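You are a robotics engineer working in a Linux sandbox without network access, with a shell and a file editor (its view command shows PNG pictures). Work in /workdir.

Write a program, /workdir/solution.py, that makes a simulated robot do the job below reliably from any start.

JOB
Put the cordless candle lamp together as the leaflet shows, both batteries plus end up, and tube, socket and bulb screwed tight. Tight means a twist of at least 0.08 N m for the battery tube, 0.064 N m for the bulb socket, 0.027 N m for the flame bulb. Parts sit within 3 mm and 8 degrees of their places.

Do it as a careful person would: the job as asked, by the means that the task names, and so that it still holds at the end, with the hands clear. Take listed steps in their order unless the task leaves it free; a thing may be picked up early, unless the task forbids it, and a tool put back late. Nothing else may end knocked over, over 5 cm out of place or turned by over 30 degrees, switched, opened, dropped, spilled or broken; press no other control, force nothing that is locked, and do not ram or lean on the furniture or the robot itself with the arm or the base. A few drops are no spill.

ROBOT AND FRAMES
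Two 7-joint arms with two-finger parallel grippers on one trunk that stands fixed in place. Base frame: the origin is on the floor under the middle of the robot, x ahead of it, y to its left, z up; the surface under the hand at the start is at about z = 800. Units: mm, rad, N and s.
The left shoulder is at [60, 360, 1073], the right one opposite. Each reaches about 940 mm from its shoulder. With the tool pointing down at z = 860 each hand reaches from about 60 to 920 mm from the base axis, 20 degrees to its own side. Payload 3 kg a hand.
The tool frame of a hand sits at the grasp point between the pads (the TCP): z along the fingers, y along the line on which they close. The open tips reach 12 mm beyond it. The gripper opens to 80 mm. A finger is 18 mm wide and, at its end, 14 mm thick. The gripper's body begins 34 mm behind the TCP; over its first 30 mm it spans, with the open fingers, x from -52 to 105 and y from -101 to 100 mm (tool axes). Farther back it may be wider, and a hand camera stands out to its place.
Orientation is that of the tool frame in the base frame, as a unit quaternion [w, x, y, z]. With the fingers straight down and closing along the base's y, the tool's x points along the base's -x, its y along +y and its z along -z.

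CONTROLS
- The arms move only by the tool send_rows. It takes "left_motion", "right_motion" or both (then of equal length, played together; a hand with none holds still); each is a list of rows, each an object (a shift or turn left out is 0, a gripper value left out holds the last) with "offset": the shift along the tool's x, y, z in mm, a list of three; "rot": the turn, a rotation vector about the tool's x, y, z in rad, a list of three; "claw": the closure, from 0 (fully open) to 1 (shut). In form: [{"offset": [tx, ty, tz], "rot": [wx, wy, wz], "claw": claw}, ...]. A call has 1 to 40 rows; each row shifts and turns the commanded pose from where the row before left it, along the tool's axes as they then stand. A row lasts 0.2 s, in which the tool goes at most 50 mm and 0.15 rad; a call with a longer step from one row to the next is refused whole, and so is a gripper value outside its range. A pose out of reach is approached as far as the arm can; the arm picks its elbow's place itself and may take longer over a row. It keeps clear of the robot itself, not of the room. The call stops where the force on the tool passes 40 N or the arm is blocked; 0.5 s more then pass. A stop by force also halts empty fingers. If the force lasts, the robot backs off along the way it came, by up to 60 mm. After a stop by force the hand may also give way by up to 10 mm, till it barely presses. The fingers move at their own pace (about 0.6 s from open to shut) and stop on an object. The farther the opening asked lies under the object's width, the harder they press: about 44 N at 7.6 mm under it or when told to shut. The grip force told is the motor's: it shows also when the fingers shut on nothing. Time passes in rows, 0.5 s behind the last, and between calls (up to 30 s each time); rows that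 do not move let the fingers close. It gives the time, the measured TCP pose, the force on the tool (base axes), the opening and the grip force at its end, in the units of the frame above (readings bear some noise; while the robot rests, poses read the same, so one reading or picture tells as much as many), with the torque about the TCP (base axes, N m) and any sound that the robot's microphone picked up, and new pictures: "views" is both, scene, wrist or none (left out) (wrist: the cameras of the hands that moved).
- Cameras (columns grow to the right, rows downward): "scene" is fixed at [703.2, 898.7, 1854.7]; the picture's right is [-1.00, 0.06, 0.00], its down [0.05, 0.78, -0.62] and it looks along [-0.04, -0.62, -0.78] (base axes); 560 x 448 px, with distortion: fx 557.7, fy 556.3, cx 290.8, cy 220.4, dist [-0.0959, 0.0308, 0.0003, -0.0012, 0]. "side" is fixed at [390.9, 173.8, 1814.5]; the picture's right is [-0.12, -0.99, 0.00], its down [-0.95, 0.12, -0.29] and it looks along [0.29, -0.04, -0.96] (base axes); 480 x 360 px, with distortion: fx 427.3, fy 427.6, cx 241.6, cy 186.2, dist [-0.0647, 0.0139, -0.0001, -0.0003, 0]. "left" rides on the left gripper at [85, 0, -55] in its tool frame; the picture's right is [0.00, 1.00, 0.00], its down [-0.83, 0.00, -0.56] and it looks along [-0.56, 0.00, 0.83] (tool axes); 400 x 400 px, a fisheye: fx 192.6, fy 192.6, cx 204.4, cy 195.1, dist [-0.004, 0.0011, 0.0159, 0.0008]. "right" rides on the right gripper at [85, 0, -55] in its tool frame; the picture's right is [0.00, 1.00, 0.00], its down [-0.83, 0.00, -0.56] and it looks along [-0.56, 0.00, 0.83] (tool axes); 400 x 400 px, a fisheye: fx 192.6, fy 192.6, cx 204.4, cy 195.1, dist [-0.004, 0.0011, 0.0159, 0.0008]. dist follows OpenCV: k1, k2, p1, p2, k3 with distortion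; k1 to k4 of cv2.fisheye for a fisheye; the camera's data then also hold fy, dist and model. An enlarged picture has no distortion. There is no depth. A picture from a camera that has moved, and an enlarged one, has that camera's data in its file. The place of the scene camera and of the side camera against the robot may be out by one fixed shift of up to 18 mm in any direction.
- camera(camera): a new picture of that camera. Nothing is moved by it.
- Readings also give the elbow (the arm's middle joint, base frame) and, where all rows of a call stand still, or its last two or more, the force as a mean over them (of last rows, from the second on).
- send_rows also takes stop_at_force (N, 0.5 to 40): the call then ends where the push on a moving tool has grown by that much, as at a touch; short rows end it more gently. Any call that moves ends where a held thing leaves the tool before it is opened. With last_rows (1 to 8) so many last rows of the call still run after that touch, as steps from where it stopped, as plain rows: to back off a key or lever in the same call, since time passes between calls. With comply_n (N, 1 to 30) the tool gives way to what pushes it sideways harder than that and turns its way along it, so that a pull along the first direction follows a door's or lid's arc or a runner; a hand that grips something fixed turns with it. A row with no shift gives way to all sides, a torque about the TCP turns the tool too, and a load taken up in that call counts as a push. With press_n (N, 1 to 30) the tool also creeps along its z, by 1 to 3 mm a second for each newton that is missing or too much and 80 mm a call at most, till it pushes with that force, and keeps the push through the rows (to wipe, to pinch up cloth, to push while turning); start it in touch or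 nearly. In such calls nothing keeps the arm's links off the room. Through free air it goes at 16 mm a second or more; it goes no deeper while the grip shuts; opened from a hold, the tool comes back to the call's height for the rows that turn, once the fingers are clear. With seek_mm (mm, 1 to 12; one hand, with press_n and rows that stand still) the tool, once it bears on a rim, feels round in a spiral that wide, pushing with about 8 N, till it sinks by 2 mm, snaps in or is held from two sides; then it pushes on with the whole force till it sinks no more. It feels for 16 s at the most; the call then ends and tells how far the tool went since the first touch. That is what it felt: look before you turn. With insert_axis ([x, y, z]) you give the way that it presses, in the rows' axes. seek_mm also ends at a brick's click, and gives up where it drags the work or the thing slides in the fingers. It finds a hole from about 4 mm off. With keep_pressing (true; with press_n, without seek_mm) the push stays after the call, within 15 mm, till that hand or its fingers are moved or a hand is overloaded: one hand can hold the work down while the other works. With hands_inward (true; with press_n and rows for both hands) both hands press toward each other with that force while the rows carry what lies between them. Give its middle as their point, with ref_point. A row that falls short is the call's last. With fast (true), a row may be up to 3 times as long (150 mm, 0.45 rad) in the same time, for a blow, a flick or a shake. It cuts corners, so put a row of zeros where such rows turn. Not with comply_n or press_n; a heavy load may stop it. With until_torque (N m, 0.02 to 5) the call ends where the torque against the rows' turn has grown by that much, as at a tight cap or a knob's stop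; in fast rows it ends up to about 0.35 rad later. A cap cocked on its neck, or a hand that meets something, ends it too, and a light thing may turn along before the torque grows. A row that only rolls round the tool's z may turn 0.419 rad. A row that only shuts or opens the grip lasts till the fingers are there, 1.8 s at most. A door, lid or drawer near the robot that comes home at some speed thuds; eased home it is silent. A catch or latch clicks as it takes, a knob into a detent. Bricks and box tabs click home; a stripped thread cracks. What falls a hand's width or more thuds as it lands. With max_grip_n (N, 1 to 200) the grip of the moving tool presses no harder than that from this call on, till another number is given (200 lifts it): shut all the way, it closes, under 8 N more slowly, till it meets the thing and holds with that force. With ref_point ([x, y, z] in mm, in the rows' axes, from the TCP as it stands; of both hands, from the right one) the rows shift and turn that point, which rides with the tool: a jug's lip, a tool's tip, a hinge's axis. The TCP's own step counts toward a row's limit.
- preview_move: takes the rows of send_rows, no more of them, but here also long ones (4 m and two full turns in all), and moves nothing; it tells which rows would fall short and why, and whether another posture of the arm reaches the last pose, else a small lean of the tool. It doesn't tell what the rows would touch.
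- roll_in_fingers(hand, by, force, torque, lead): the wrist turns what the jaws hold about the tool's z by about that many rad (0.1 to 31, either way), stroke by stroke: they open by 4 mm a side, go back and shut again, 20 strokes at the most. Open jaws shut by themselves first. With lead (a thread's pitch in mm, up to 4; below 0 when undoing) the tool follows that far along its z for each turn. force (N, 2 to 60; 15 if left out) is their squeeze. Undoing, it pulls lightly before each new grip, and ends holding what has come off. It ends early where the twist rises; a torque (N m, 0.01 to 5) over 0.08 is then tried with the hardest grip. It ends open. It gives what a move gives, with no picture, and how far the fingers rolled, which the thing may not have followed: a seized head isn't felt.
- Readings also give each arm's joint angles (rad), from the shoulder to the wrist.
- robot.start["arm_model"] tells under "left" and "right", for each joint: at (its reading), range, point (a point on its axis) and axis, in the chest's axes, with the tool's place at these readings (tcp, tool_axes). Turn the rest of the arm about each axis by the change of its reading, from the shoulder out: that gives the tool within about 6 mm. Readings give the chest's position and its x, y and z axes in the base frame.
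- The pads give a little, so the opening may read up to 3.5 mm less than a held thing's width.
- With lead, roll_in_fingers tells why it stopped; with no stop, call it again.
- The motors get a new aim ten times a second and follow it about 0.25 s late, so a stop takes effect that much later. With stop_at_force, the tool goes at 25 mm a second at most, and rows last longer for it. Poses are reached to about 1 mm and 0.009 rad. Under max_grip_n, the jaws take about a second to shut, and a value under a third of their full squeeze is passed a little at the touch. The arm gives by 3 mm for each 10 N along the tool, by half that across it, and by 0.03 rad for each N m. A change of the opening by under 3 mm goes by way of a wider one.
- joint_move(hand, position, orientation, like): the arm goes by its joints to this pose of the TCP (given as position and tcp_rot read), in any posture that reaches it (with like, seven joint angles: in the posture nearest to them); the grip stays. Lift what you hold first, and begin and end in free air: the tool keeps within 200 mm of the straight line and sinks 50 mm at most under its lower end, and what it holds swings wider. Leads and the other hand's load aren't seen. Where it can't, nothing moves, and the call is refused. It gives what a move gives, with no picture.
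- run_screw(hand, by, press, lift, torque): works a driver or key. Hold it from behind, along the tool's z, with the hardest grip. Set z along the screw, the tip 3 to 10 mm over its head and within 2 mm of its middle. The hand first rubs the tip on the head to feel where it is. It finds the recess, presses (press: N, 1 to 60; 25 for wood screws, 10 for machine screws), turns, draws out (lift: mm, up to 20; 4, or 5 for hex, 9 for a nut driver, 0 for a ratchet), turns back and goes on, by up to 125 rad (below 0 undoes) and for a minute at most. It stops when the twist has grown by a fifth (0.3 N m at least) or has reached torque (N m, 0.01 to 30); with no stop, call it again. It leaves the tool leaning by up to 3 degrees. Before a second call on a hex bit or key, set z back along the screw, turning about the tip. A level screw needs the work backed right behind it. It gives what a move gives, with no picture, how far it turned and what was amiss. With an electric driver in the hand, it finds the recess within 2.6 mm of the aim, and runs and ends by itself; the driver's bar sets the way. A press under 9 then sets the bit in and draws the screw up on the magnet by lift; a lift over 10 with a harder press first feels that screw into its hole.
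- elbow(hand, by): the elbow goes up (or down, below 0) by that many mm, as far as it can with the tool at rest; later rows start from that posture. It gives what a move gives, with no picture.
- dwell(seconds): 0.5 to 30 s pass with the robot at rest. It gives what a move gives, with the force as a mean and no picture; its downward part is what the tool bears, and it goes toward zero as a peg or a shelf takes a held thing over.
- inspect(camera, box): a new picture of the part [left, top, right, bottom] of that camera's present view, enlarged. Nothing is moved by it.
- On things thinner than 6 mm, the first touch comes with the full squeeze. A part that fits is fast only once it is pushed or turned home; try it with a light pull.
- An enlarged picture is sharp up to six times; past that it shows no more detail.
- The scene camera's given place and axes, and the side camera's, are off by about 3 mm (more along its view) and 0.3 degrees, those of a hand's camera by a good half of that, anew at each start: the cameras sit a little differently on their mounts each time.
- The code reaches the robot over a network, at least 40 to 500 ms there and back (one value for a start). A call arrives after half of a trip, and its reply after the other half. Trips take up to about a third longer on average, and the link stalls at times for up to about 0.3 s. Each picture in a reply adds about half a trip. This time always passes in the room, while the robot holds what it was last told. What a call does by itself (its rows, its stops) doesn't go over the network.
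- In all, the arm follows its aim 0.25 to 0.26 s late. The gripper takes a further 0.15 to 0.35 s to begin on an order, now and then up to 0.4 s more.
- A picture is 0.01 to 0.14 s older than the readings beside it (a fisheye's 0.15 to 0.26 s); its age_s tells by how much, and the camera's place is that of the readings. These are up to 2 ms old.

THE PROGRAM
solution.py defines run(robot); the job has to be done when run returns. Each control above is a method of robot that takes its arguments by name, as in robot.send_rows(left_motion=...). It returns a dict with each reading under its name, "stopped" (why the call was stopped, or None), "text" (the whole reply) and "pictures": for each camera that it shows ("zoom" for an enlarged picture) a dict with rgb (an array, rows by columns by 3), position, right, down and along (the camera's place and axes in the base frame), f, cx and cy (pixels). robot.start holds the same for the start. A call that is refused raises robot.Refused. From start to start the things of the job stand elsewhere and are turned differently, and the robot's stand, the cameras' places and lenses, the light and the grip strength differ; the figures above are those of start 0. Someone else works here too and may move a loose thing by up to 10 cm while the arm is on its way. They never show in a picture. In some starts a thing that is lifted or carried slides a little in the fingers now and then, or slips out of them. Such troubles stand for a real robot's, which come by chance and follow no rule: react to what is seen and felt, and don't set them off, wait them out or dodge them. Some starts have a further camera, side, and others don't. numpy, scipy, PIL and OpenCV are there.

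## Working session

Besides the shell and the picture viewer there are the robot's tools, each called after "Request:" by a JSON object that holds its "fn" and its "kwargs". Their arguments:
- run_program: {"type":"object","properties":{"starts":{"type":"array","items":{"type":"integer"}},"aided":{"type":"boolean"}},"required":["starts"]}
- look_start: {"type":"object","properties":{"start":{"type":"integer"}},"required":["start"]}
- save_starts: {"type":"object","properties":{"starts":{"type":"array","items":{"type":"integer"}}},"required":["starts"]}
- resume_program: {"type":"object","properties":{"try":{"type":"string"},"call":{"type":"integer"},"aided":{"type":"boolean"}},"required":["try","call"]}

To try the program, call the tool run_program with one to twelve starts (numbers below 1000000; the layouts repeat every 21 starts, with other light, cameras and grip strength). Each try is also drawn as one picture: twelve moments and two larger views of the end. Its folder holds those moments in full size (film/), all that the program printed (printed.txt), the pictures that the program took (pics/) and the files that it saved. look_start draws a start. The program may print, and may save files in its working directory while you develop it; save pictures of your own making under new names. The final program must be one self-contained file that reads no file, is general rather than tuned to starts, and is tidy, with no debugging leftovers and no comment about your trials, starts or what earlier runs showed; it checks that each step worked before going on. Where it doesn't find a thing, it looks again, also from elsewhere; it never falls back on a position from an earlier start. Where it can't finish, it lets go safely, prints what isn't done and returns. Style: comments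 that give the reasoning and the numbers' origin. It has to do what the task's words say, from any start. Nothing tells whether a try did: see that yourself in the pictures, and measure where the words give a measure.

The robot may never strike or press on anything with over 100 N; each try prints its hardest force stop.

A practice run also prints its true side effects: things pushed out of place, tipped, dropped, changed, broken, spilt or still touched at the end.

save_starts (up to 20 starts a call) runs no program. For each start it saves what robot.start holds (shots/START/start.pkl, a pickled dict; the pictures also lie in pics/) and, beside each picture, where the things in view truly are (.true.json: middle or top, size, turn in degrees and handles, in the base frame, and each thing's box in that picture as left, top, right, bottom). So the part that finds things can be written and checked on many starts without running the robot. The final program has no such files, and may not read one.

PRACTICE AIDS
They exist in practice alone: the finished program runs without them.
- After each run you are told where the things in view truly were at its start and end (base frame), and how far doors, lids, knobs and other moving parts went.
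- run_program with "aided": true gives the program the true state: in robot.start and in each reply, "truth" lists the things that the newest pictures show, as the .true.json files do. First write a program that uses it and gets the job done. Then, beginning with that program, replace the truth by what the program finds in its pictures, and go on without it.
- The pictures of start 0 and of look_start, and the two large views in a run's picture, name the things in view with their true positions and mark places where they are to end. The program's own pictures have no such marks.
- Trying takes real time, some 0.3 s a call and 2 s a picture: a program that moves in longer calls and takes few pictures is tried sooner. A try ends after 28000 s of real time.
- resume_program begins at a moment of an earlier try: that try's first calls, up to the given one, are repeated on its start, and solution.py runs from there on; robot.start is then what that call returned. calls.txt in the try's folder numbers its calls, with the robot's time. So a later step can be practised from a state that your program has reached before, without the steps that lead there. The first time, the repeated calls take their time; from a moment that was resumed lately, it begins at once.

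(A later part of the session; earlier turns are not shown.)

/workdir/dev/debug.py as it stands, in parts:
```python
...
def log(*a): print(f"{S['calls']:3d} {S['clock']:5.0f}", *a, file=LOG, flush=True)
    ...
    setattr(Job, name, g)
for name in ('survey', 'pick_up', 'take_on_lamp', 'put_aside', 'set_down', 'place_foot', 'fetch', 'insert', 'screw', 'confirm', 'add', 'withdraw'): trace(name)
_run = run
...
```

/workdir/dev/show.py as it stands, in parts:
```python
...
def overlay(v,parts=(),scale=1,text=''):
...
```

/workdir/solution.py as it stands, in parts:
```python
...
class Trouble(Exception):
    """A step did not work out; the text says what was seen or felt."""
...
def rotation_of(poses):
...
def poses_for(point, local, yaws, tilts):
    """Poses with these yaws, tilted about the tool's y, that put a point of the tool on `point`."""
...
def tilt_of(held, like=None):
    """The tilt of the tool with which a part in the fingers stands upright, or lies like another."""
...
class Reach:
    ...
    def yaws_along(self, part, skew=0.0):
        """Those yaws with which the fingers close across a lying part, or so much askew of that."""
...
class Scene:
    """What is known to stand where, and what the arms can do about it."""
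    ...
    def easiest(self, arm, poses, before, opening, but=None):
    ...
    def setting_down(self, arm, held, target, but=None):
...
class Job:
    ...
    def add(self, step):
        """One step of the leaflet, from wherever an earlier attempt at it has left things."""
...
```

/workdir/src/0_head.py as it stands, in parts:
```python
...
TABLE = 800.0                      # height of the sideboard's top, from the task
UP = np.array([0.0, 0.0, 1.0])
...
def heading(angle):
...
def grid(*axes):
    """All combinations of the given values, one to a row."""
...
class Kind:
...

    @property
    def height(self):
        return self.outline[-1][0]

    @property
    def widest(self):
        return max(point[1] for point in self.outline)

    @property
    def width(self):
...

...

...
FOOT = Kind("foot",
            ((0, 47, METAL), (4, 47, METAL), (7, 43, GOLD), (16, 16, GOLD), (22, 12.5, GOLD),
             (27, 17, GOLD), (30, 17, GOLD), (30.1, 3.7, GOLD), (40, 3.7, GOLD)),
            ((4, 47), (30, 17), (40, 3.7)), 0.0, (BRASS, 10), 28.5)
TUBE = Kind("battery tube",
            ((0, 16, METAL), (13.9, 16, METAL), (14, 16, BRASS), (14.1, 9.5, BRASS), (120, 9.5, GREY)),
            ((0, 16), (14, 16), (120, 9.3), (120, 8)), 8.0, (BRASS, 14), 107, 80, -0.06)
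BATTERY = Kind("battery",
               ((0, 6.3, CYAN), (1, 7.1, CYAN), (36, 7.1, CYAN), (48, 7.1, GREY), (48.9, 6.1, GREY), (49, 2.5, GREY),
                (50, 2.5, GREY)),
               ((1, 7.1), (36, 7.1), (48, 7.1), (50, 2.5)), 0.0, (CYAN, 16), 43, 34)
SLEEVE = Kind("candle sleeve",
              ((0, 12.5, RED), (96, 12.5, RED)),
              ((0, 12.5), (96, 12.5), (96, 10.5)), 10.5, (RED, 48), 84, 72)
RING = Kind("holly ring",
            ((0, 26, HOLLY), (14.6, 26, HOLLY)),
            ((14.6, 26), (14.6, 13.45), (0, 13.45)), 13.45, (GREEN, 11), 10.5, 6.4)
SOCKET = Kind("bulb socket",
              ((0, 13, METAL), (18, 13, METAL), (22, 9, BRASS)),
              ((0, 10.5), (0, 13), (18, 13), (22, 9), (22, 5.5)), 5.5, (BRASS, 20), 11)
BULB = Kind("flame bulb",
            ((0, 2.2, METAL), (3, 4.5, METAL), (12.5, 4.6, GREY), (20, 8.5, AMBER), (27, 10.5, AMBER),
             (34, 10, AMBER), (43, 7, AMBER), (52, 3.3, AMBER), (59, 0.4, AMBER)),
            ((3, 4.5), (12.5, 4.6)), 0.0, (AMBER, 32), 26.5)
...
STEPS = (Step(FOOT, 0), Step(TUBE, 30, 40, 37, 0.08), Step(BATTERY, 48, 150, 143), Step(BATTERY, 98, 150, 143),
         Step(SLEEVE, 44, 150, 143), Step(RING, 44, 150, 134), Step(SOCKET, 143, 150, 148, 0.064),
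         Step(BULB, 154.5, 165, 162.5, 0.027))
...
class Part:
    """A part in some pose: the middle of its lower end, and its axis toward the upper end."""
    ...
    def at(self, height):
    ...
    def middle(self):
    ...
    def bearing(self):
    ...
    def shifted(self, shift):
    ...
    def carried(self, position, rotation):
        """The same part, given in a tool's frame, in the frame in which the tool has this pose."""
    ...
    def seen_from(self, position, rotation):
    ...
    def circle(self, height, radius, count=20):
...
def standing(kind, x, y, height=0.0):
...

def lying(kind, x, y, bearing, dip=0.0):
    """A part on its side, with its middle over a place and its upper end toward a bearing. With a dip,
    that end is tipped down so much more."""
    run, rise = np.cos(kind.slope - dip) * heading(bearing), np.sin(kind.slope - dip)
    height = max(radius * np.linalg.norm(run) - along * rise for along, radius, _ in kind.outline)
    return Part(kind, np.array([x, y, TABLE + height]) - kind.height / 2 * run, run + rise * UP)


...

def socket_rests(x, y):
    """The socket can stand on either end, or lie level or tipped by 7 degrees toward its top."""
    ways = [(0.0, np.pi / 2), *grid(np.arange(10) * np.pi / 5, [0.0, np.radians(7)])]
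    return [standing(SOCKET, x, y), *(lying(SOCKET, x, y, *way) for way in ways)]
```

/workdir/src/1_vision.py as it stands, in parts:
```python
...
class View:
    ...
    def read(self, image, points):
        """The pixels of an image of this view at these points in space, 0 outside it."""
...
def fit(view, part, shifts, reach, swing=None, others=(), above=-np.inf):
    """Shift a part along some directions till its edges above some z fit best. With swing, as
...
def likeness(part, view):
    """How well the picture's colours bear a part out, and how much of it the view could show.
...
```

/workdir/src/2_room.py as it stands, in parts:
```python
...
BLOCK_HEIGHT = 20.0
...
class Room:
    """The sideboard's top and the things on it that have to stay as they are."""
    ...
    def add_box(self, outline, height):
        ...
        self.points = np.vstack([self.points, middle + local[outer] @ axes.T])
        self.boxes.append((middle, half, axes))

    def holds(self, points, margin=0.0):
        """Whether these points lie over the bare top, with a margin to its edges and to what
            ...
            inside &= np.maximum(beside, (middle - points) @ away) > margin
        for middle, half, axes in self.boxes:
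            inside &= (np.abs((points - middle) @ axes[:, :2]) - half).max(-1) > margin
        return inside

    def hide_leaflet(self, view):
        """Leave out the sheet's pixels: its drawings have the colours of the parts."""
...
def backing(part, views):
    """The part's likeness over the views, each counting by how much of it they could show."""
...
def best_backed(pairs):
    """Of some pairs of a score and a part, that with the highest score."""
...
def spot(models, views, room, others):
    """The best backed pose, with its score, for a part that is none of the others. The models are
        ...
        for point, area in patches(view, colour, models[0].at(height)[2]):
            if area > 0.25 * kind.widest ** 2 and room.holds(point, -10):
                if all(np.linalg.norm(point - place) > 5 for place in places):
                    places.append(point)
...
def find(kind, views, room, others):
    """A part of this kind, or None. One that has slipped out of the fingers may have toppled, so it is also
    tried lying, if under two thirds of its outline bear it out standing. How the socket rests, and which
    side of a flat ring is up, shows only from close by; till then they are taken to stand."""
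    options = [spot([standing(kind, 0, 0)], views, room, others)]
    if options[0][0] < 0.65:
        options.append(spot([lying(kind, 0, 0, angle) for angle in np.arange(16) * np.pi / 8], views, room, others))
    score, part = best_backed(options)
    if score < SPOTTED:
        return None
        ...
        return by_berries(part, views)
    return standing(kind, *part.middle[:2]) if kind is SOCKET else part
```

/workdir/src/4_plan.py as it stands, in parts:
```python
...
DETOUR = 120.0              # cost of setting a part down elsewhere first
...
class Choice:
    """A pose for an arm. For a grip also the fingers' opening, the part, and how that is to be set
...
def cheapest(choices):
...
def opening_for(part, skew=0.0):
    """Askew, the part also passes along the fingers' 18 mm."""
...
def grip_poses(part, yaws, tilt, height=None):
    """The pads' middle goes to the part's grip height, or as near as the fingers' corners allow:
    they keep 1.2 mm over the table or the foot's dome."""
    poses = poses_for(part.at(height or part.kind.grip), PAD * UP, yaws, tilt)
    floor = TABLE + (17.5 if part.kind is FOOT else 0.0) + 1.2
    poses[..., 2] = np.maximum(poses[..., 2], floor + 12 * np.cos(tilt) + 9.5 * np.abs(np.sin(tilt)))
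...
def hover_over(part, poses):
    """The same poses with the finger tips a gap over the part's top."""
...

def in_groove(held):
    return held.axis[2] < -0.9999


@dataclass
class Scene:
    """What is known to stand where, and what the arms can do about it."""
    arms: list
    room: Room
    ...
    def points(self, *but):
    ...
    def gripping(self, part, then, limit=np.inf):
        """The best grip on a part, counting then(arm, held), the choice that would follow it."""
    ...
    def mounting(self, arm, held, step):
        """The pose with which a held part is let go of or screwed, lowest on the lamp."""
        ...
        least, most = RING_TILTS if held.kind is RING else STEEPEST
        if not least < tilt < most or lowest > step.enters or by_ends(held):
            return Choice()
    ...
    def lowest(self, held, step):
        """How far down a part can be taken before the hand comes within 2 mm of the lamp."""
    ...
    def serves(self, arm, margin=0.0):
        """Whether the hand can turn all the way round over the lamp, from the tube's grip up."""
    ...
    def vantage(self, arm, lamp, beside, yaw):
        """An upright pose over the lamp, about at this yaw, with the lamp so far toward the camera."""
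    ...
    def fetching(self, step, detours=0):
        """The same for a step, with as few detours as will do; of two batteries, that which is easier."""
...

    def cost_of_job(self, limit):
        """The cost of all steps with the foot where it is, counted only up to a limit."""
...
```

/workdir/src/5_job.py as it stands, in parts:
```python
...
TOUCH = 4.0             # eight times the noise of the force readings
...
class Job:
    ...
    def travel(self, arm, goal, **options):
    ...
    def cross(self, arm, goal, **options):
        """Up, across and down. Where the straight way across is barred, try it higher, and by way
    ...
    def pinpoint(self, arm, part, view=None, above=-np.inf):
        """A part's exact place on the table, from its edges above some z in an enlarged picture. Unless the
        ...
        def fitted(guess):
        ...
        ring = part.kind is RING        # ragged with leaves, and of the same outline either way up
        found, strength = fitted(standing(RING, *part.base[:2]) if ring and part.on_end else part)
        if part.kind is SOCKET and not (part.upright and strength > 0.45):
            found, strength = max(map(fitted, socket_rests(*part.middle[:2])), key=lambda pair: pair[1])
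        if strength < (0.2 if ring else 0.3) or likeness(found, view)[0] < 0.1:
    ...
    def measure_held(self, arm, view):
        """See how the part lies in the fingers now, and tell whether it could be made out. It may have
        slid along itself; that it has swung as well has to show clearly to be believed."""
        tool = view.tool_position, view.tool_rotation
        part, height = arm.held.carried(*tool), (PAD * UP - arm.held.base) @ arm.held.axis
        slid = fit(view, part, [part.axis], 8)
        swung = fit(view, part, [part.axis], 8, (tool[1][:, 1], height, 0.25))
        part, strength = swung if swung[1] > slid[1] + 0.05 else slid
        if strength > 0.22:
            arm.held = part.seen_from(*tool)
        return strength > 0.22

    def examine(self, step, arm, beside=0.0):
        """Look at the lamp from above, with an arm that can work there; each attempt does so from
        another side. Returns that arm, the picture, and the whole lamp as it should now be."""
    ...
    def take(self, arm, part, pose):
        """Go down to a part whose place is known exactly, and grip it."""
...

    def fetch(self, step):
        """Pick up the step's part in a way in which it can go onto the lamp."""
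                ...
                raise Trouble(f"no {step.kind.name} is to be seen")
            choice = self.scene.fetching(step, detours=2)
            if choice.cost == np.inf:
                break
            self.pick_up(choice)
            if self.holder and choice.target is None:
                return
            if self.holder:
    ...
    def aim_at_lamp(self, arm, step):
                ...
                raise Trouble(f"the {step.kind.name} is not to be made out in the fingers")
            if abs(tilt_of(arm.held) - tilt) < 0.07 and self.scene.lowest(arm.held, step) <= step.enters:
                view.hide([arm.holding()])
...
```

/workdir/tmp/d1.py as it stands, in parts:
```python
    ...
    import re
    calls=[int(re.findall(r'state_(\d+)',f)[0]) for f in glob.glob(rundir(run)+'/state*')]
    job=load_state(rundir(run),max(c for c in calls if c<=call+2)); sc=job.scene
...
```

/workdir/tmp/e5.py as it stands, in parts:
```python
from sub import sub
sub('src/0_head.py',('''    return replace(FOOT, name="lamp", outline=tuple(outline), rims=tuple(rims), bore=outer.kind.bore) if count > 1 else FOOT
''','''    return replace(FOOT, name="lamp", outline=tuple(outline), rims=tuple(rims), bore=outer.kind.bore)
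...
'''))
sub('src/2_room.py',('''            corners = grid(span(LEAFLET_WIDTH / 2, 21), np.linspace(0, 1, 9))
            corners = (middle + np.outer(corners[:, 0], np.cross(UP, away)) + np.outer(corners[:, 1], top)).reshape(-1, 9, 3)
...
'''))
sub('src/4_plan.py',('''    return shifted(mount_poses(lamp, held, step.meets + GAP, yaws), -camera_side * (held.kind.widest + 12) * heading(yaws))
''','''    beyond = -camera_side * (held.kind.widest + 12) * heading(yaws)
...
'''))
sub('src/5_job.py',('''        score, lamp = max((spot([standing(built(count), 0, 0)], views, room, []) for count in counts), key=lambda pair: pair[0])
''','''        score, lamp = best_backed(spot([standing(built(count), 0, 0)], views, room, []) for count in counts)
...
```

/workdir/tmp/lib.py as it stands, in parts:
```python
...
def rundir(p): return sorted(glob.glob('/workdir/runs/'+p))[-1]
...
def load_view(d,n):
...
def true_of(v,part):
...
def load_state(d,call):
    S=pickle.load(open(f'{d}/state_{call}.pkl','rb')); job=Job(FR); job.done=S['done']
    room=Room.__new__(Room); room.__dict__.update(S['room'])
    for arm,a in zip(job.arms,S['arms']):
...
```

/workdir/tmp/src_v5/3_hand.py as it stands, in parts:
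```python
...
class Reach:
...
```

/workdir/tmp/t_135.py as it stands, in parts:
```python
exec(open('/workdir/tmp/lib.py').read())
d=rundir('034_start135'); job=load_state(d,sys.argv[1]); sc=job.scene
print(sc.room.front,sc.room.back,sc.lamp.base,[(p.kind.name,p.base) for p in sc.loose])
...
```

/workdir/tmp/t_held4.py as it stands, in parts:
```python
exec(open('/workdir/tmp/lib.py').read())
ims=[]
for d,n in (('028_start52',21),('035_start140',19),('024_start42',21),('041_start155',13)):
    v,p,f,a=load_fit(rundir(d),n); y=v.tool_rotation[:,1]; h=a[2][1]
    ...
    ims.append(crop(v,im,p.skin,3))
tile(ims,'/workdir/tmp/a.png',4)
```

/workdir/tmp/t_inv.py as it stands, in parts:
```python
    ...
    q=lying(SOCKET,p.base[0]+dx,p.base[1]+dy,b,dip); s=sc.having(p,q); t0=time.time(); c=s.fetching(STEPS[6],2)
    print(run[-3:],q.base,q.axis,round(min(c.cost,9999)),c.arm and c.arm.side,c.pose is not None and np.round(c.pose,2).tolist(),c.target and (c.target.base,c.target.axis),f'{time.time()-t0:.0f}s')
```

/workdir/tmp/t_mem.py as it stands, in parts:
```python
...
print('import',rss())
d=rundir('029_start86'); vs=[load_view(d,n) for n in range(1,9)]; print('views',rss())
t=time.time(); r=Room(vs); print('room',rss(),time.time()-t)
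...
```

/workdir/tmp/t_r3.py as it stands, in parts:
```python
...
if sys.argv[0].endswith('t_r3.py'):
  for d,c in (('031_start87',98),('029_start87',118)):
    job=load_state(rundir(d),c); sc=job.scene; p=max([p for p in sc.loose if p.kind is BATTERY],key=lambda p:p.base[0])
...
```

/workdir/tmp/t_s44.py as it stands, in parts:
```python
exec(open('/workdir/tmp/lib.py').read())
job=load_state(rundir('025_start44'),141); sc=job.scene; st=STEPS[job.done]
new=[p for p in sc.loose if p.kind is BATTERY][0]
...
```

```bash
cd /workdir; export OMP_NUM_THREADS=1 OPENBLAS_NUM_THREADS=1; cat > tmp/t_noway.py <<'E'
exec(open('/workdir/tmp/lib.py').read())
import re
ims=[]
for r in ('025_start44','026_start48','027_start52','027_start54','028_start52','029_start86','031_start87','034_start135','043_start156','045_start205'):
    d=rundir(r); calls=sorted(int(re.findall(r'state_(\d+)',f)[0]) for f in glob.glob(d+'/state_*.pkl'))
    if not calls: print(r,'no state'); continue
    try: job=load_state(d,calls[-1])
    except Exception as e: print(r,repr(e)); continue
    for a in job.arms: a.shunned=[]
    step=STEPS[job.done]; t0=time.time(); c=job.scene.fetching(step,2); sc=job.scene
    P=[p for p in sc.loose if p.kind is step.kind]
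    print(r,step.kind.name,f'cost {c.cost:.0f} t {time.time()-t0:.0f}',[(p.middle,p.axis.round(2).tolist()) for p in P],'lamp',sc.lamp.base[:2])
    im=np.full((400,400,3),255,np.uint8); cen=P[0].middle if P else sc.lamp.base
    def px(p): return (np.stack([200-(p[...,1]-cen[1]),200-(p[...,0]-cen[0])],-1)).astype(int)
    room=sc.room; cv2.rectangle(im,*px(np.array([[room.front,room.left],[room.back,room.right]])).tolist(),(200,150,100),1)
    for pts,col in [(room.points,(150,150,150))]+[(p.skin,(0,0,255) if p in P else (0,130,0)) for p in sc.parts]:
        for u in px(pts): cv2.circle(im,u.tolist(),1,col,-1)
    cv2.putText(im,f'{r} {c.cost:.0f}',(3,14),0,0.5,(0,0,0),1); ims.append(cv2.resize(im,(300,300),interpolation=cv2.INTER_AREA))
tile(ims,'/workdir/tmp/a.png',5)
E
python tmp/t_noway.py
```

```text
025_start44 battery cost 280 t 28 [(array([ 908.9, -297.4,  807.1]), [0.79, -0.62, 0.0])] lamp [728.3  51.6]
026_start48 no state
027_start52 no state
027_start54 flame bulb cost 405 t 16 [(array([ 744.3, -383.5,  810.5]), [-0.2, -0.98, 0.0])] lamp [622.5  74.2]
028_start52 no state
029_start86 battery cost inf t 9 [(array([940.2,  83. , 807.1]), [-0.74, 0.67, 0.0])] lamp [727.1  51.3]
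031_start87 battery cost inf t 5 [(array([ 954.7, -198.9,  825. ]), [0.0, 0.0, 1.0])] lamp [ 642.3 -269.6]
034_start135 bulb socket cost inf t 3 [(array([ 935.1, -338.1,  811. ]), [0.0, 0.0, 1.0])] lamp [ 789.  -359.5]
043_start156 battery cost 266 t 31 [(array([ 660.3, -256.1,  807.1]), [0.37, -0.93, 0.0])] lamp [ 793.1 -358.4]
045_start205 battery cost inf t 36 [(array([678.5, 140. , 807.1]), [0.0, 1.0, 0.0])] lamp [624.1 135.3]
```

View /workdir/tmp/a.png

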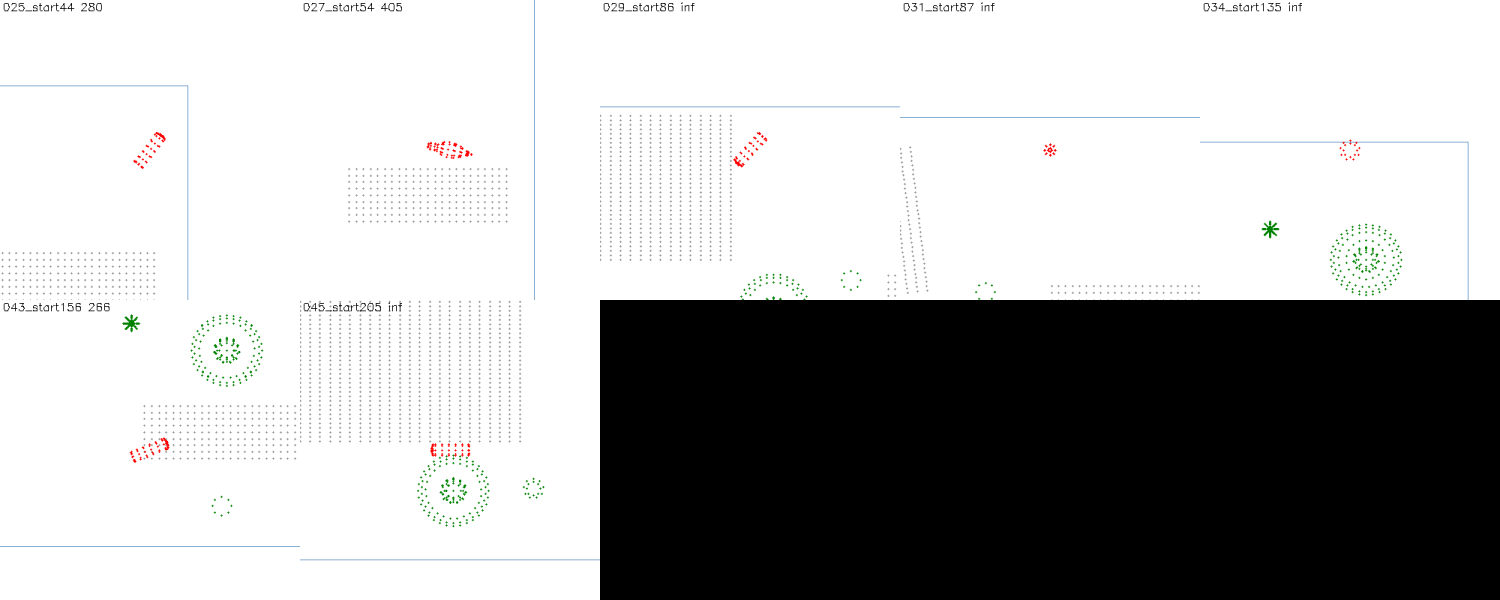

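```bash
cd /workdir/tmp; python - <<'E'
from sub import sub
sub('src/0_head.py',
('''    @property
    def upright(self):
''','''    @property
    def level(self):
        """The height of its lowest point over the table."""
        lean = np.linalg.norm(self.axis[:2])
        return min(self.at(height)[2] - radius * lean for height, radius, _ in self.kind.outline) - TABLE

    @property
    def upright(self):
'''),
('''def lying(kind, x, y, bearing, dip=0.0):
    """A part on its side, with its middle over a place and its upper end toward a bearing. With a dip,
    that end is tipped down so much more."""
    run, rise = np.cos(kind.slope - dip) * heading(bearing), np.sin(kind.slope - dip)
    height = max(radius * np.linalg.norm(run) - along * rise for along, radius, _ in kind.outline)
    return Part(kind, np.array([x, y, TABLE + height]) - kind.height / 2 * run, run + rise * UP)
''','''def lying(kind, x, y, bearing, dip=0.0, level=0.0):
    """A part on its side, with its middle over a place and its upper end toward a bearing. With a dip,
    that end is tipped down so much more."""
    axis = np.cos(kind.slope - dip) * heading(bearing) + np.sin(kind.slope - dip) * UP
    part = Part(kind, np.array([x, y, TABLE]) - kind.height / 2 * axis, axis)
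    return part.shifted((level - part.level) * UP)


def stood_up(part):
    return standing(part.kind, *part.middle[:2], part.level)
'''),
('''def socket_rests(x, y):
    """The socket can stand on either end, or lie level or tipped by 7 degrees toward its top."""
    ways = [(0.0, np.pi / 2), *grid(np.arange(10) * np.pi / 5, [0.0, np.radians(7)])]
    return [standing(SOCKET, x, y), *(lying(SOCKET, x, y, *way) for way in ways)]
''','''def socket_rests(socket):
    """The socket can stand on either end, or lie level or tipped by 7 degrees toward its top."""
    ways = [(0.0, np.pi / 2), *grid(np.arange(10) * np.pi / 5, [0.0, np.radians(7)])]
    return [stood_up(socket), *(lying(SOCKET, *socket.middle[:2], *way, socket.level) for way in ways)]
'''))
sub('src/2_room.py',
('''        for middle, half, axes in self.boxes:
            inside &= (np.abs((points - middle) @ axes[:, :2]) - half).max(-1) > margin
        return inside
''','''        return inside & (self.off_boxes(points) > margin)

    def off_boxes(self, points):
        gaps = [(np.abs((points - middle) @ axes[:, :2]) - half).max(-1) for middle, half, axes in self.boxes]
        return np.min(gaps, 0, initial=np.inf)

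    def bears(self, point, level):
        """Whether a part can rest about here at this level, which is the table's or the block's."""
        return self.holds(point, -10) if level < BLOCK_HEIGHT / 2 else self.off_boxes(point) < 10
'''),
('''room.holds(point, -10):
                if all(''','''room.bears(point, models[0].level):
                if all('''),
('''    """A part of this kind, or None. One that has slipped out of the fingers may have toppled, so it is also
    tried lying, if under two thirds of its outline bear it out standing. How the socket rests, and which
    side of a flat ring is up, shows only from close by; till then they are taken to stand."""
    options = [spot([standing(kind, 0, 0)], views, room, others)]
    if options[0][0] < 0.65:
        options.append(spot([lying(kind, 0, 0, angle) for angle in np.arange(16) * np.pi / 8], views, room, others))
    score, part = best_backed(options)
''','''    """A part of this kind, or None. One that has slipped out of the fingers may have toppled or landed on
    the block, so that is tried too, if under two thirds of its outline bear it out standing on the table.
    How the socket rests, and which side of a flat ring is up, shows only from close by; till then they
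    are taken to stand."""
    options = [spot([standing(kind, 0, 0)], views, room, others)]
    if options[0][0] < 0.65:
        toppled = ([lying(kind, 0, 0, angle, level=level) for angle in np.arange(16) * np.pi / 8]
                   for level in (0.0, BLOCK_HEIGHT))
        options += [spot(models, views, room, others) for models in (*toppled, [standing(kind, 0, 0, BLOCK_HEIGHT)])]
    score, part = best_backed(options)
'''),
('''    return standing(kind, *part.middle[:2]) if kind is SOCKET else part''','''    return stood_up(part) if kind is SOCKET else part'''))
sub('src/4_plan.py',
('''    they keep 1.2 mm over the table or the foot's dome."""''','''    they keep 1.2 mm over what it rests on, or over the foot's dome."""'''),
('''    floor = TABLE + (17.5 if part.kind is FOOT else 0.0) + 1.2''','''    floor = TABLE + (17.5 if part.kind is FOOT else part.level) + 1.2'''),
('''def in_groove(held):
    return held.axis[2] < -0.9999
''','''def in_groove(held):
    return held.axis[2] < -0.9999


def at_brink(held):
    """Whether a part has sagged to the edge of the 18 mm pads, where a push would knock it out."""
    return np.linalg.norm(np.cross(PAD * UP - held.base, held.axis)) > 9
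'''),
('''lowest > step.enters or by_ends(held):''','''lowest > step.enters or by_ends(held) or at_brink(held):'''),
('''    def cost_of_job(self, limit):''','''    def access(self, step):
        """The cost of just getting hold of the step's part."""
        parts = (part for part in self.loose if part.kind is step.kind)
        return cheapest(self.gripping(part, lambda arm, held: Choice(0.0)) for part in parts).cost

    def shifting_lamp(self, step):
        """An arm and a straight way on which it can take the lamp off the step's part, if that pays.
        The foot keeps 8 mm from all things on that way, or moves away from them."""
        offsets = (self.points(self.lamp) - self.lamp.base) * (1, 1, 0)
        least_gaps = np.minimum(np.linalg.norm(offsets, axis=1) - 1, FOOT.widest + 8)
        options = [Choice(self.access(step) - DETOUR)]
        for length, angle in grid([50, 100], np.arange(12) * np.pi / 6):
            way = heading(angle)
            gaps = np.linalg.norm(offsets - np.outer(np.clip(offsets @ way, 0, length), way), axis=1)
            scene = replace(self, lamp=self.lamp.shifted(length * way))
            if (gaps > least_gaps).all() and self.room.holds(scene.lamp.base, FOOT.widest) and scene.workable:
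                options += [Choice(scene.access(step) + length / 5, arm, target=scene.lamp)
                            for arm in self.arms if self.serves(arm) and scene.serves(arm)]
        return cheapest(options)

    def cost_of_job(self, limit):'''))
sub('src/5_job.py',
('''fitted(standing(RING, *part.base[:2]) if ring''','''fitted(stood_up(part) if ring'''),
('''socket_rests(*part.middle[:2])''','''socket_rests(part)'''),
('''It may have
        slid along itself; that it has swung as well has to show clearly to be believed."""
        tool = view.tool_position, view.tool_rotation
        part, height = arm.held.carried(*tool), (PAD * UP - arm.held.base) @ arm.held.axis
        slid = fit(view, part, [part.axis], 8)
        swung = fit(view, part, [part.axis], 8, (tool[1][:, 1], height, 0.25))
        part, strength = swung if swung[1] > slid[1] + 0.05 else slid
        if strength > 0.22:
            arm.held = part.seen_from(*tool)
        return strength > 0.22
''','''It may have
        slid along itself. A freer model fits stray edges better too, so that the part has swung as well
        has to show clearly to be believed, and that it has sagged sideways very clearly."""
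        tool = view.tool_position, view.tool_rotation
        part, closing = arm.held.carried(*tool), view.tool_rotation[:, 1]
        swing = (closing, (PAD * UP - arm.held.base) @ arm.held.axis, 0.25)
        fits = (fit(view, part, [part.axis], 8), fit(view, part, [part.axis], 8, swing),
                fit(view, part, [part.axis, np.cross(closing, part.axis)], 8, swing))
        part, strength = fits[np.argmax([strength - doubt for (_, strength), doubt in zip(fits, (0.0, 0.05, 0.25))])]
        if strength > 0.22:
            arm.held = part.seen_from(*tool)
        return strength > 0.22
'''),
('''and self.scene.lowest(arm.held, step) <= step.enters:''','''and self.scene.mounting(arm, arm.held, step).cost < np.inf:'''),
('''    def fetch(self, step):''','''    def shift_lamp(self, arm, target):
        """Carry the lamp just clear of the table, by the uppermost part that is screwed on. The finger
        tips stay 3 mm over the sleeve, which is loose."""
        lamp = self.scene.lamp
        step = next(step for step in reversed(STEPS[:self.done]) if step.tight)
        yaw = arm.reach.yaws(lamp.base).mean()
        self.travel(arm, self.scene.vantage(arm, lamp, 0.0, yaw), opening=opening_for(step))
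        self.scene.lamp = self.pinpoint(arm, lamp)
        handle = standing(step.kind, *self.scene.lamp.base[:2], step.seat)
        self.take(arm, handle, grip_poses(handle, arm.aim[5], 0.0, 152 - step.seat))
        try:
            arm.follow(line(arm.aim, raised(arm.aim, 6.0)))
            arm.feel(shifted(arm.aim, target.base - self.scene.lamp.base), 4, TOUCH)
            arm.feel(raised(arm.aim, -10.0), 1.0, TOUCH)
        finally:
            arm.open(opening_for(step))
        lamp = standing(lamp.kind, *arm.pose[:2])
        arm.move(hover_over(lamp, arm.aim))
        self.scene.lamp = self.pinpoint(arm, lamp)

    def fetch(self, step):'''),
('''            choice = self.scene.fetching(step, detours=2)
            if choice.cost == np.inf:
''','''            choice = self.scene.fetching(step, detours=2)
            if choice.cost > 3 * DETOUR and (shift := self.scene.shifting_lamp(step)).arm:
                self.shift_lamp(shift.arm, shift.target)
                continue
            if choice.cost == np.inf:
'''))
E
cd /workdir; export OMP_NUM_THREADS=1 OPENBLAS_NUM_THREADS=1; cat > tmp/t_shift.py <<'E'
exec(open('/workdir/tmp/lib.py').read())
for call in (178,198,302):
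    job=load_state(rundir('045_start205'),call); step=STEPS[job.done]; sc=job.scene
    t0=time.time(); c=sc.shifting_lamp(step); print(call,'access',sc.access(step),'shift',c.cost,c.arm and c.arm.side,c.target and c.target.base-sc.lamp.base,f'{time.time()-t0:.0f}s')
    if c.arm:
        t0=time.time(); f=replace(sc,lamp=c.target).fetching(step,2); print('  then',f.cost,f.pose,f.opening,f.target and (f.target.middle,f.target.axis),f'{time.time()-t0:.0f}s')
E
python tmp/t_shift.py
```

```text
178 access inf shift 479.8037265058887 right [-25.  -43.3   0. ] 15s
  then 683.1202023442955 [676.5 139.9 814.7   0.   -0.2   0. ] 80.0 (array([637. , 507. , 807.1]), array([-1. , -0.2,  0. ])) 107s
198 access inf shift 404.8694554353011 right [-43.3 -25.    0. ] 13s
  then 608.2399860874866 [670.1 141.2 814.7  -0.   -0.2  -0. ] 80.0 (array([637. , 507. , 807.1]), array([-1. , -0.2,  0. ])) 147s
302 access inf shift 449.7298510269147 right [-43.3 -25.    0. ] 13s
  then 653.1010733466302 [670.7 140.4 814.7  -0.   -0.2  -0. ] 80.0 (array([637. , 507. , 807.1]), array([-1. , -0.2,  0. ])) 141s
```

```bash
cd /workdir/tmp; python - <<'E'
from sub import sub
sub('src/5_job.py',
('''        """Carry the lamp just clear of the table, by the uppermost part that is screwed on. The finger
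        tips stay 3 mm over the sleeve, which is loose."""
        lamp = self.scene.lamp
        step = next(step for step in reversed(STEPS[:self.done]) if step.tight)
''','''        """Carry the lamp just clear of the table, by the uppermost part that is fast on it. The tube is
        taken 15 mm higher than usual, which keeps the finger tips 3 mm over the sleeve."""
        lamp = self.scene.lamp
        step = next((step for step in reversed(STEPS[:self.done]) if step.tight), STEPS[0])
'''),
('''grip_poses(handle, arm.aim[5], 0.0, 152 - step.seat))''','''raised(grip_poses(handle, arm.aim[5], 0.0), 15.0 * (step.kind is TUBE)))'''))
E
cd /workdir; export OMP_NUM_THREADS=1 OPENBLAS_NUM_THREADS=1; cat > tmp/t_onblock.py <<'E'
exec(open('/workdir/tmp/lib.py').read())
import re
dirs=sorted(glob.glob('/workdir/runs/04[35]_*')+glob.glob('/workdir/runs/03[01]_*'))[int(sys.argv[1])::2]
for d in dirs:
    if not os.path.exists(d+'/log.txt'): continue
    T=open(d+'/log.txt').read(); m=re.search(r'spot foot in v(\d+)\+7',T)
    if not m or not os.path.exists(f'{d}/v001.pkl'): continue
    n=int(m[1]); views=[load_view(d,k) for k in range(n,n+8)]
    room=Room(views)
    for v in views: room.hide_leaflet(v)
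    out=[]
    for kind in (TUBE,BATTERY,SLEEVE,RING,SOCKET,BULB):
        s=max(spot(ms,views,room,[])[0] for ms in ([standing(kind,0,0,20.)],[lying(kind,0,0,a,level=20.) for a in np.arange(16)*np.pi/8]))
        if s>0.15: out.append(f'{kind.name} {s:.2f}')
    print(d.split('/')[-1],len(room.boxes),*out,end='; ')
E
(python tmp/t_onblock.py 0 > tmp/p1.txt & python tmp/t_onblock.py 1 > tmp/p2.txt; wait); cat tmp/p1.txt tmp/p2.txt; grep -E "spot battery|SLIP|left the" runs/043_start156/log.txt | cut -c1-170 | head -14
```

```text
030_start100 3 flame bulb 0.16; 030_start102 2 battery tube 0.87 bulb socket 0.95 flame bulb 0.16; 030_start94 3 flame bulb 0.17; 030_start96 2 battery tube 0.92 bulb socket 0.99 flame bulb 0.16; 030_start98 3 flame bulb 0.16; 031_start105 3 bulb socket 1.00 flame bulb 0.16; 031_start107 3 battery tube 1.00 bulb socket 1.00 flame bulb 0.18; 031_start110 3 flame bulb 0.17; 031_start112 2 battery tube 1.00 bulb socket 1.00 flame bulb 0.21; 031_start114 2; 043_start152 2 flame bulb 0.16; 043_start156 2; 045_start201 2 flame bulb 0.16; 045_start203 2; 045_start205 3 flame bulb 0.18; 045_start207 2 battery tube 0.85 bulb socket 1.00; 045_start209 2 flame bulb 0.16; 045_start211 3 battery tube 0.99 bulb socket 1.00 flame bulb 0.16; 030_start101 3 bulb socket 1.00 flame bulb 0.16; 030_start103 3; 030_start95 2; 030_start97 3 flame bulb 0.16; 030_start99 2 bulb socket 1.00; 031_start106 3 flame bulb 0.15; 031_start109 3 flame bulb 0.17; 031_start111 3 bulb socket 1.00; 031_start113 2 flame bulb 0.19; 031_start87 2 flame bulb 0.17; 043_start155 2 flame bulb 0.16; 045_start200 2; 045_start202 3; 045_start204 2 battery tube 0.75 bulb socket 0.99; 045_start206 3 flame bulb 0.16; 045_start208 3 flame bulb 0.16; 045_start210 3;  20    29 spot battery tube in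 v1+7 0.81 [ 746.1 -128.2  800. ] [0.0, 0.0, 1.0] err [1.1 0.8 0. ] tilt 0/0
 20    29 spot battery in v1+7 0.89 [ 567.6 -156.9  800. ] [0.0, 0.0, 1.0] err [-0.4  0.1  0. ] tilt 0/0
 20    29 spot battery in v1+7 0.87 [ 561.2 -229.8  800. ] [0.0, 0.0, 1.0] err [-0.8  0.2  0. ] tilt 0/0
109   264   . r n=25  [ 778.  -323.2 1022.3] F [-0.3 -1.  -0.6] Tz 0.02 w 0.3 j -0.12 0.60 0.23 1.35 -0.14 1.22 -0.79 sw -0.14 ['heard: thud', 'stopped in row 19 (right h
109   264 ! trouble in insert the battery left the fingers
109   264 ! trouble in add the battery left the fingers
127   289 spot battery in v24+7 0.25 [ 658.5 -269.5  800. ] [0.0, 0.0, 1.0] err [  2.5 -10.5  -2. ] tilt 0/90
127   289 spot battery in v24+7 0.34 [ 647.3 -231.4  807.1] [0.34, -0.94, 0.0] err [ -0.2   4.1 -19.9] tilt 90/90
152   344 spot battery in v34+7 0.27 [ 661.8 -277.2  800. ] [0.0, 0.0, 1.0] err [  5.8 -18.2  -2. ] tilt 0/90
152   344 spot battery in v34+7 0.47 [ 647.3 -231.6  807.1] [0.31, -0.95, 0.0] err [ -0.9   3.7 -19.9] tilt 90/90
154   381 spot battery in v42+0 0.84 [ 649.6 -246.7  807.1] [0.39, -0.92, 0.0] err [  3.5 -10.7 -19.9] tilt 90/90
174   434 spot battery in v43+7 0.35 [ 660.7 -271.2  800. ] [0.0, 0.0, 1.0] err [  4.7 -12.2  -2. ] tilt 0/90
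174   434 spot battery in v43+7 0.43 [ 649.5 -233.6  807.1] [0.35, -0.94, 0.0] err [  2.3   2.  -19.9] tilt 90/90
178   476 spot battery in v51+0 0.83 [ 649.6 -243.8  807.1] [0.35, -0.94, 0.0] err [  2.4  -8.2 -19.9] tilt 90/90
```

```bash
cd /workdir; export OMP_NUM_THREADS=1 OPENBLAS_NUM_THREADS=1; cat > tmp/t_onblock2.py <<'E'
exec(open('/workdir/tmp/lib.py').read())
import re
ims=[]
for r in ('031_start107','045_start207','030_start99'):
    d=rundir(r); views=[load_view(d,k) for k in range(1,9)]
    room=Room(views)
    for v in views: room.hide_leaflet(v)
    print(r,[(m[:2].round().tolist(),(2*h).round().tolist()) for m,h,a in room.boxes],room.back,room.leaflet[0])
    print('  ',{t['name']:t['centre'] for v in views for t in v.truth or [] if t['name'] not in [s.kind.name for s in STEPS]})
    s,p=best_backed(spot(ms,views,room,[]) for ms in ([standing(SOCKET,0,0,20.)],[lying(SOCKET,0,0,a,level=20.) for a in np.arange(16)*np.pi/8]))
    print('  ',s,p.base,[np.round(likeness(p,v),2).tolist() for v in views])
    v=max(views,key=lambda v:likeness(p,v)[1]); ims.append(cv2.resize(overlay(v,[p],1),(400,400)))
tile(ims,'/workdir/tmp/a.png',3)
E
python tmp/t_onblock2.py
```

```text
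031_start107 [([806.0, 743.0], [195.0, 298.0]), ([736.0, -201.0], [74.0, 200.0]), ([947.0, 574.0], [66.0, 88.0])] 996.0 [794. 326. 800.]
   {'weighted lamp foot': [726.0, 51.0, 820.0], 'drilled parts block': [730.0, -200.0, 810.0], 'leaflet': [889.0, 320.0, 933.0]}
   0.9999999997952752 [793.4 826.9 833. ] [[0.0, 0.0], [0.0, 0.0], [0.0, 0.0], [0.0, 0.0], [0.0, 0.0], [0.0, 0.0], [0.0, 0.0], [1.0, 1.0]]
045_start207 [([747.0, 645.0], [178.0, 310.0]), ([684.0, -304.0], [206.0, 70.0])] 948.0 [736. 218. 800.]
   {'weighted lamp foot': [617.0, -105.0, 820.0], 'drilled parts block': [680.0, -300.0, 810.0], 'tissue box': [729.0, 601.0, 836.0], 'leaflet': [831.0, 215.0, 933.0]}
   0.9999999998095996 [736.1 735.  833. ] [[0.0, 0.0], [0.0, 0.0], [0.0, 0.0], [0.0, 0.0], [0.0, 0.0], [0.0, 0.0], [0.0, 0.0], [1.0, 1.0]]
030_start99 [([745.0, 587.0], [173.0, 295.0]), ([687.0, -355.0], [76.0, 208.0])] 946.0 [734. 182. 800.]
   {'weighted lamp foot': [625.0, -90.0, 820.0], 'drilled parts block': [680.0, -350.0, 810.0], 'tissue box': [729.0, 551.0, 836.0], 'leaflet': [829.0, 180.0, 933.0]}
   0.9999999998197857 [685.6 660.1 833. ] [[0.0, 0.0], [0.0, 0.0], [0.0, 0.0], [0.0, 0.0], [0.0, 0.0], [0.0, 0.0], [0.0, 0.0], [1.0, 1.0]]
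```

View /workdir/tmp/a.png

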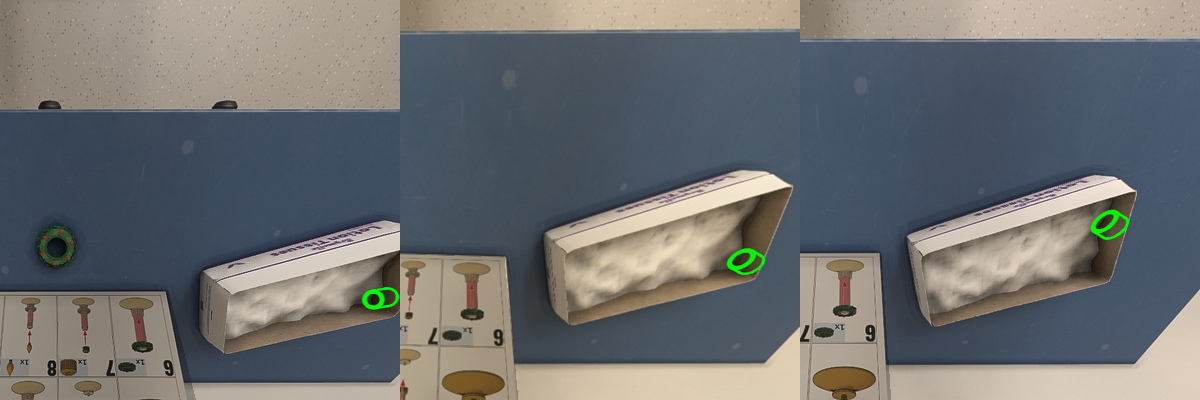

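```bash
cd /workdir/tmp; python - <<'E'
from sub import sub
sub('src/2_room.py',
('''        self.boxes.append((middle, half, axes))''','''        self.boxes.append((middle, half, axes, height))'''),
('''    def off_boxes(self, points):
        gaps = [(np.abs((points - middle) @ axes[:, :2]) - half).max(-1) for middle, half, axes in self.boxes]
        return np.min(gaps, 0, initial=np.inf)
''','''    def off_boxes(self, points, tallest=np.inf):
        return np.min([(np.abs((points - middle) @ axes[:, :2]) - half).max(-1)
                       for middle, half, axes, height in self.boxes if height <= tallest], 0, initial=np.inf)
'''),
('''self.off_boxes(point) < 10''','''self.off_boxes(point, BLOCK_HEIGHT) < 10'''))
sub('tmp/lib.py',("room.__dict__.update(S['room'])","room.__dict__.update(S['room']); room.boxes=[b if len(b)==4 else (*b,20. if b[1].min()<45 and b[1].max()>90 else 100.) for b in room.boxes]"))
E
cd /workdir; export OMP_NUM_THREADS=1 OPENBLAS_NUM_THREADS=1; (python tmp/t_onblock.py 0 > tmp/p1.txt & python tmp/t_onblock.py 1 > tmp/p2.txt; wait); cat tmp/p1.txt tmp/p2.txt | tr ';' '\n' | grep -E " 0\.[2-9]| 1\.0"; cat > tmp/t_onblock3.py <<'E'
exec(open('/workdir/tmp/lib.py').read())
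d=rundir('043_start156'); calls=sorted(int(f.split('_')[-1][:-4]) for f in glob.glob(d+'/state_*.pkl')); job=load_state(d,calls[-1]); sc=job.scene
for a in job.arms: a.shunned=[]
for n in (24,34,43):
    views=[load_view(d,k) for k in range(n,n+8)]
    for v in views: sc.room.hide_leaflet(v)
    others=[p for p in sc.parts if p.kind is not BATTERY]
    t0=time.time(); p=find(BATTERY,views,sc.room,others); print(p.middle,p.axis.round(2).tolist(),backing(p,views),true_of(next(v for v in views if true_of(v,p)[0]),p)[0]['centre'],time.time()-t0)
sc=replace(sc,loose=[q for q in sc.loose if q.kind is not BATTERY]+[p]); t0=time.time()
f=sc.fetching(STEPS[job.done],2); print(f.cost,f.pose.round(2).tolist(),f.opening,f.target,time.time()-t0)
E
python tmp/t_onblock3.py
```

```text
 031_start112 2 flame bulb 0.21
[ 655.2 -258.1  827.1] [0.38, -0.92, 0.0] 0.8158512989200994 [656.0, -259.0, 827.0] 11.131139278411865
[ 655.5 -258.5  827.1] [0.38, -0.92, 0.0] 0.8670248075399892 [656.0, -259.0, 827.0] 10.568896055221558
[ 655.6 -257.7  827.1] [0.37, -0.93, 0.0] 0.8171931648642443 [656.0, -259.0, 827.0] 11.898062705993652
216.28280983029322 [649.65, -242.87, 833.2, -0.0, -0.0, -1.19] 34.2 Part(kind=Kind(name='battery', outline=((0, 6.3, 2), (1, 7.1, 2), (36, 7.1, 2), (48, 7.1, 4), (48.9, 6.1, 4), (49, 2.5, 4), (50, 2.5, 4)), rims=((1, 7.1), (36, 7.1), (48, 7.1), (50, 2.5)), bore=0.0, mark=(2, 16), grip=43, leeway=34, slope=0.0), base=array([ 750.9, -145.6,  807.1]), axis=array([-1. , -0.3,  0. ])) 49.244532108306885
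```

```bash
cd /workdir; cat > dev/awk.py <<'E'
# ---- practice only: force lamp shifts; leave parts on the block or beside the foot ----
_fetch = Job.fetch; _insert = Job.insert; D = dict(shifted=set(), left=set(), rng=None)
def rng(job):
    if D['rng'] is None:
        D['rng'] = np.random.default_rng(int(1e3 * abs(job.robot.start['pictures']['left']['rgb'].mean())) + SEED)
        D['shift_at'] = set(D['rng'].choice(range(1, 8), SHIFTS, replace=False).tolist())
        D['leave_at'] = set(D['rng'].choice(LEAVE_STEPS, LEAVES, replace=False).tolist())
    return D['rng']
def fetch(self, step):
    rng(self)
    if self.done in D['shift_at'] and self.done not in D['shifted']:
        D['shifted'].add(self.done); access = Scene.access; first = [True]
        def fake(scene, step):
            if first: first.pop(); return np.inf
            return D['rng'].uniform(0, 100)
        Scene.access = fake; shift = self.scene.shifting_lamp(step); Scene.access = access
        log('SABOTAGE shift', self.done, shift.target and shift.target.base - self.scene.lamp.base)
        if shift.arm: self.shift_lamp(shift.arm, shift.target)
    return _fetch(self, step)
def insert(self, arm, step):
    r = rng(self)
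    if self.done in D['leave_at'] and self.done not in D['left']:
        D['left'].add(self.done); sc = self.scene; held = arm.held
        for _ in range(300):
            tip = r.choice([0, 1, 1]) * 0.9
            if WHERE == 'block':
                middle, half, axes, _ = next(b for b in sc.room.boxes if b[3] == BLOCK_HEIGHT)
                long = axes[:, int(half[1] > half[0])]; place = middle + long * r.uniform(-30, 30) + 23 * UP
                bearing = np.arctan2(long[1], long[0]) + np.pi * r.integers(2)
            else:
                a = r.uniform(0, 2 * np.pi); place = sc.lamp.base + (49 + held.kind.widest) * heading(a) + 3 * UP; bearing = a + np.pi / 2 * r.choice([-1, 1]); tip = 0.9
            axis = np.cos(tip) * UP + np.sin(tip) * heading(bearing)
            target = Part(held.kind, place - (tip > 0) * 0.4 * held.kind.height * heading(bearing), axis); target = target.shifted((place[2] - TABLE - target.level) * UP)
            c = sc.setting_down(arm, held, target) if not tip else None
            if tip:
                yaws = arm.reach.yaws_along(target)
                poses = np.vstack([poses_for(target.base, held.base, yaws, tilt_of(held) + s * tip) for s in (-1, 1)]).reshape(-1, 6)
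                poses = poses[rotation_of(poses) @ held.axis @ target.axis > 0.99]
                c = sc.easiest(arm, poses, hover_over(target, poses), opening_for(held))
            if c.cost < 400: break
        else: log('no awkward place'); return _insert(self, arm, step)
        log('SABOTAGE leave', held.kind.name, WHERE, tip, target.base)
        self.travel(arm, raised(c.pose, 30.0)); arm.move(c.pose); arm.open(arm.opening + 20); arm.move(raised(arm.aim, 60.0)); self.offers = 1
        raise Trouble('left in an awkward place on purpose')
    return _insert(self, arm, step)
Job.fetch, Job.insert = fetch, insert
E
cat > mkawk.sh <<'E'
#!/bin/sh
# mkawk.sh shifts leaves "[steps]" where seed
cd /workdir
{ cat src/[0-9]*.py dev/show.py dev/debug.py; echo "SHIFTS = $1; LEAVES = $2; LEAVE_STEPS = $3; WHERE = '$4'; SEED = ${5:-0}"; cat dev/awk.py; } > solution.py
python -m py_compile solution.py; rm -rf __pycache__
E
chmod +x mkawk.sh; sed -i "s/'place_foot', 'fetch'/'place_foot', 'shift_lamp', 'fetch'/" dev/debug.py; ./mkawk.sh 4 1 "[1,2,3,4,5,6]" block 0
```

```text
(no output)
```

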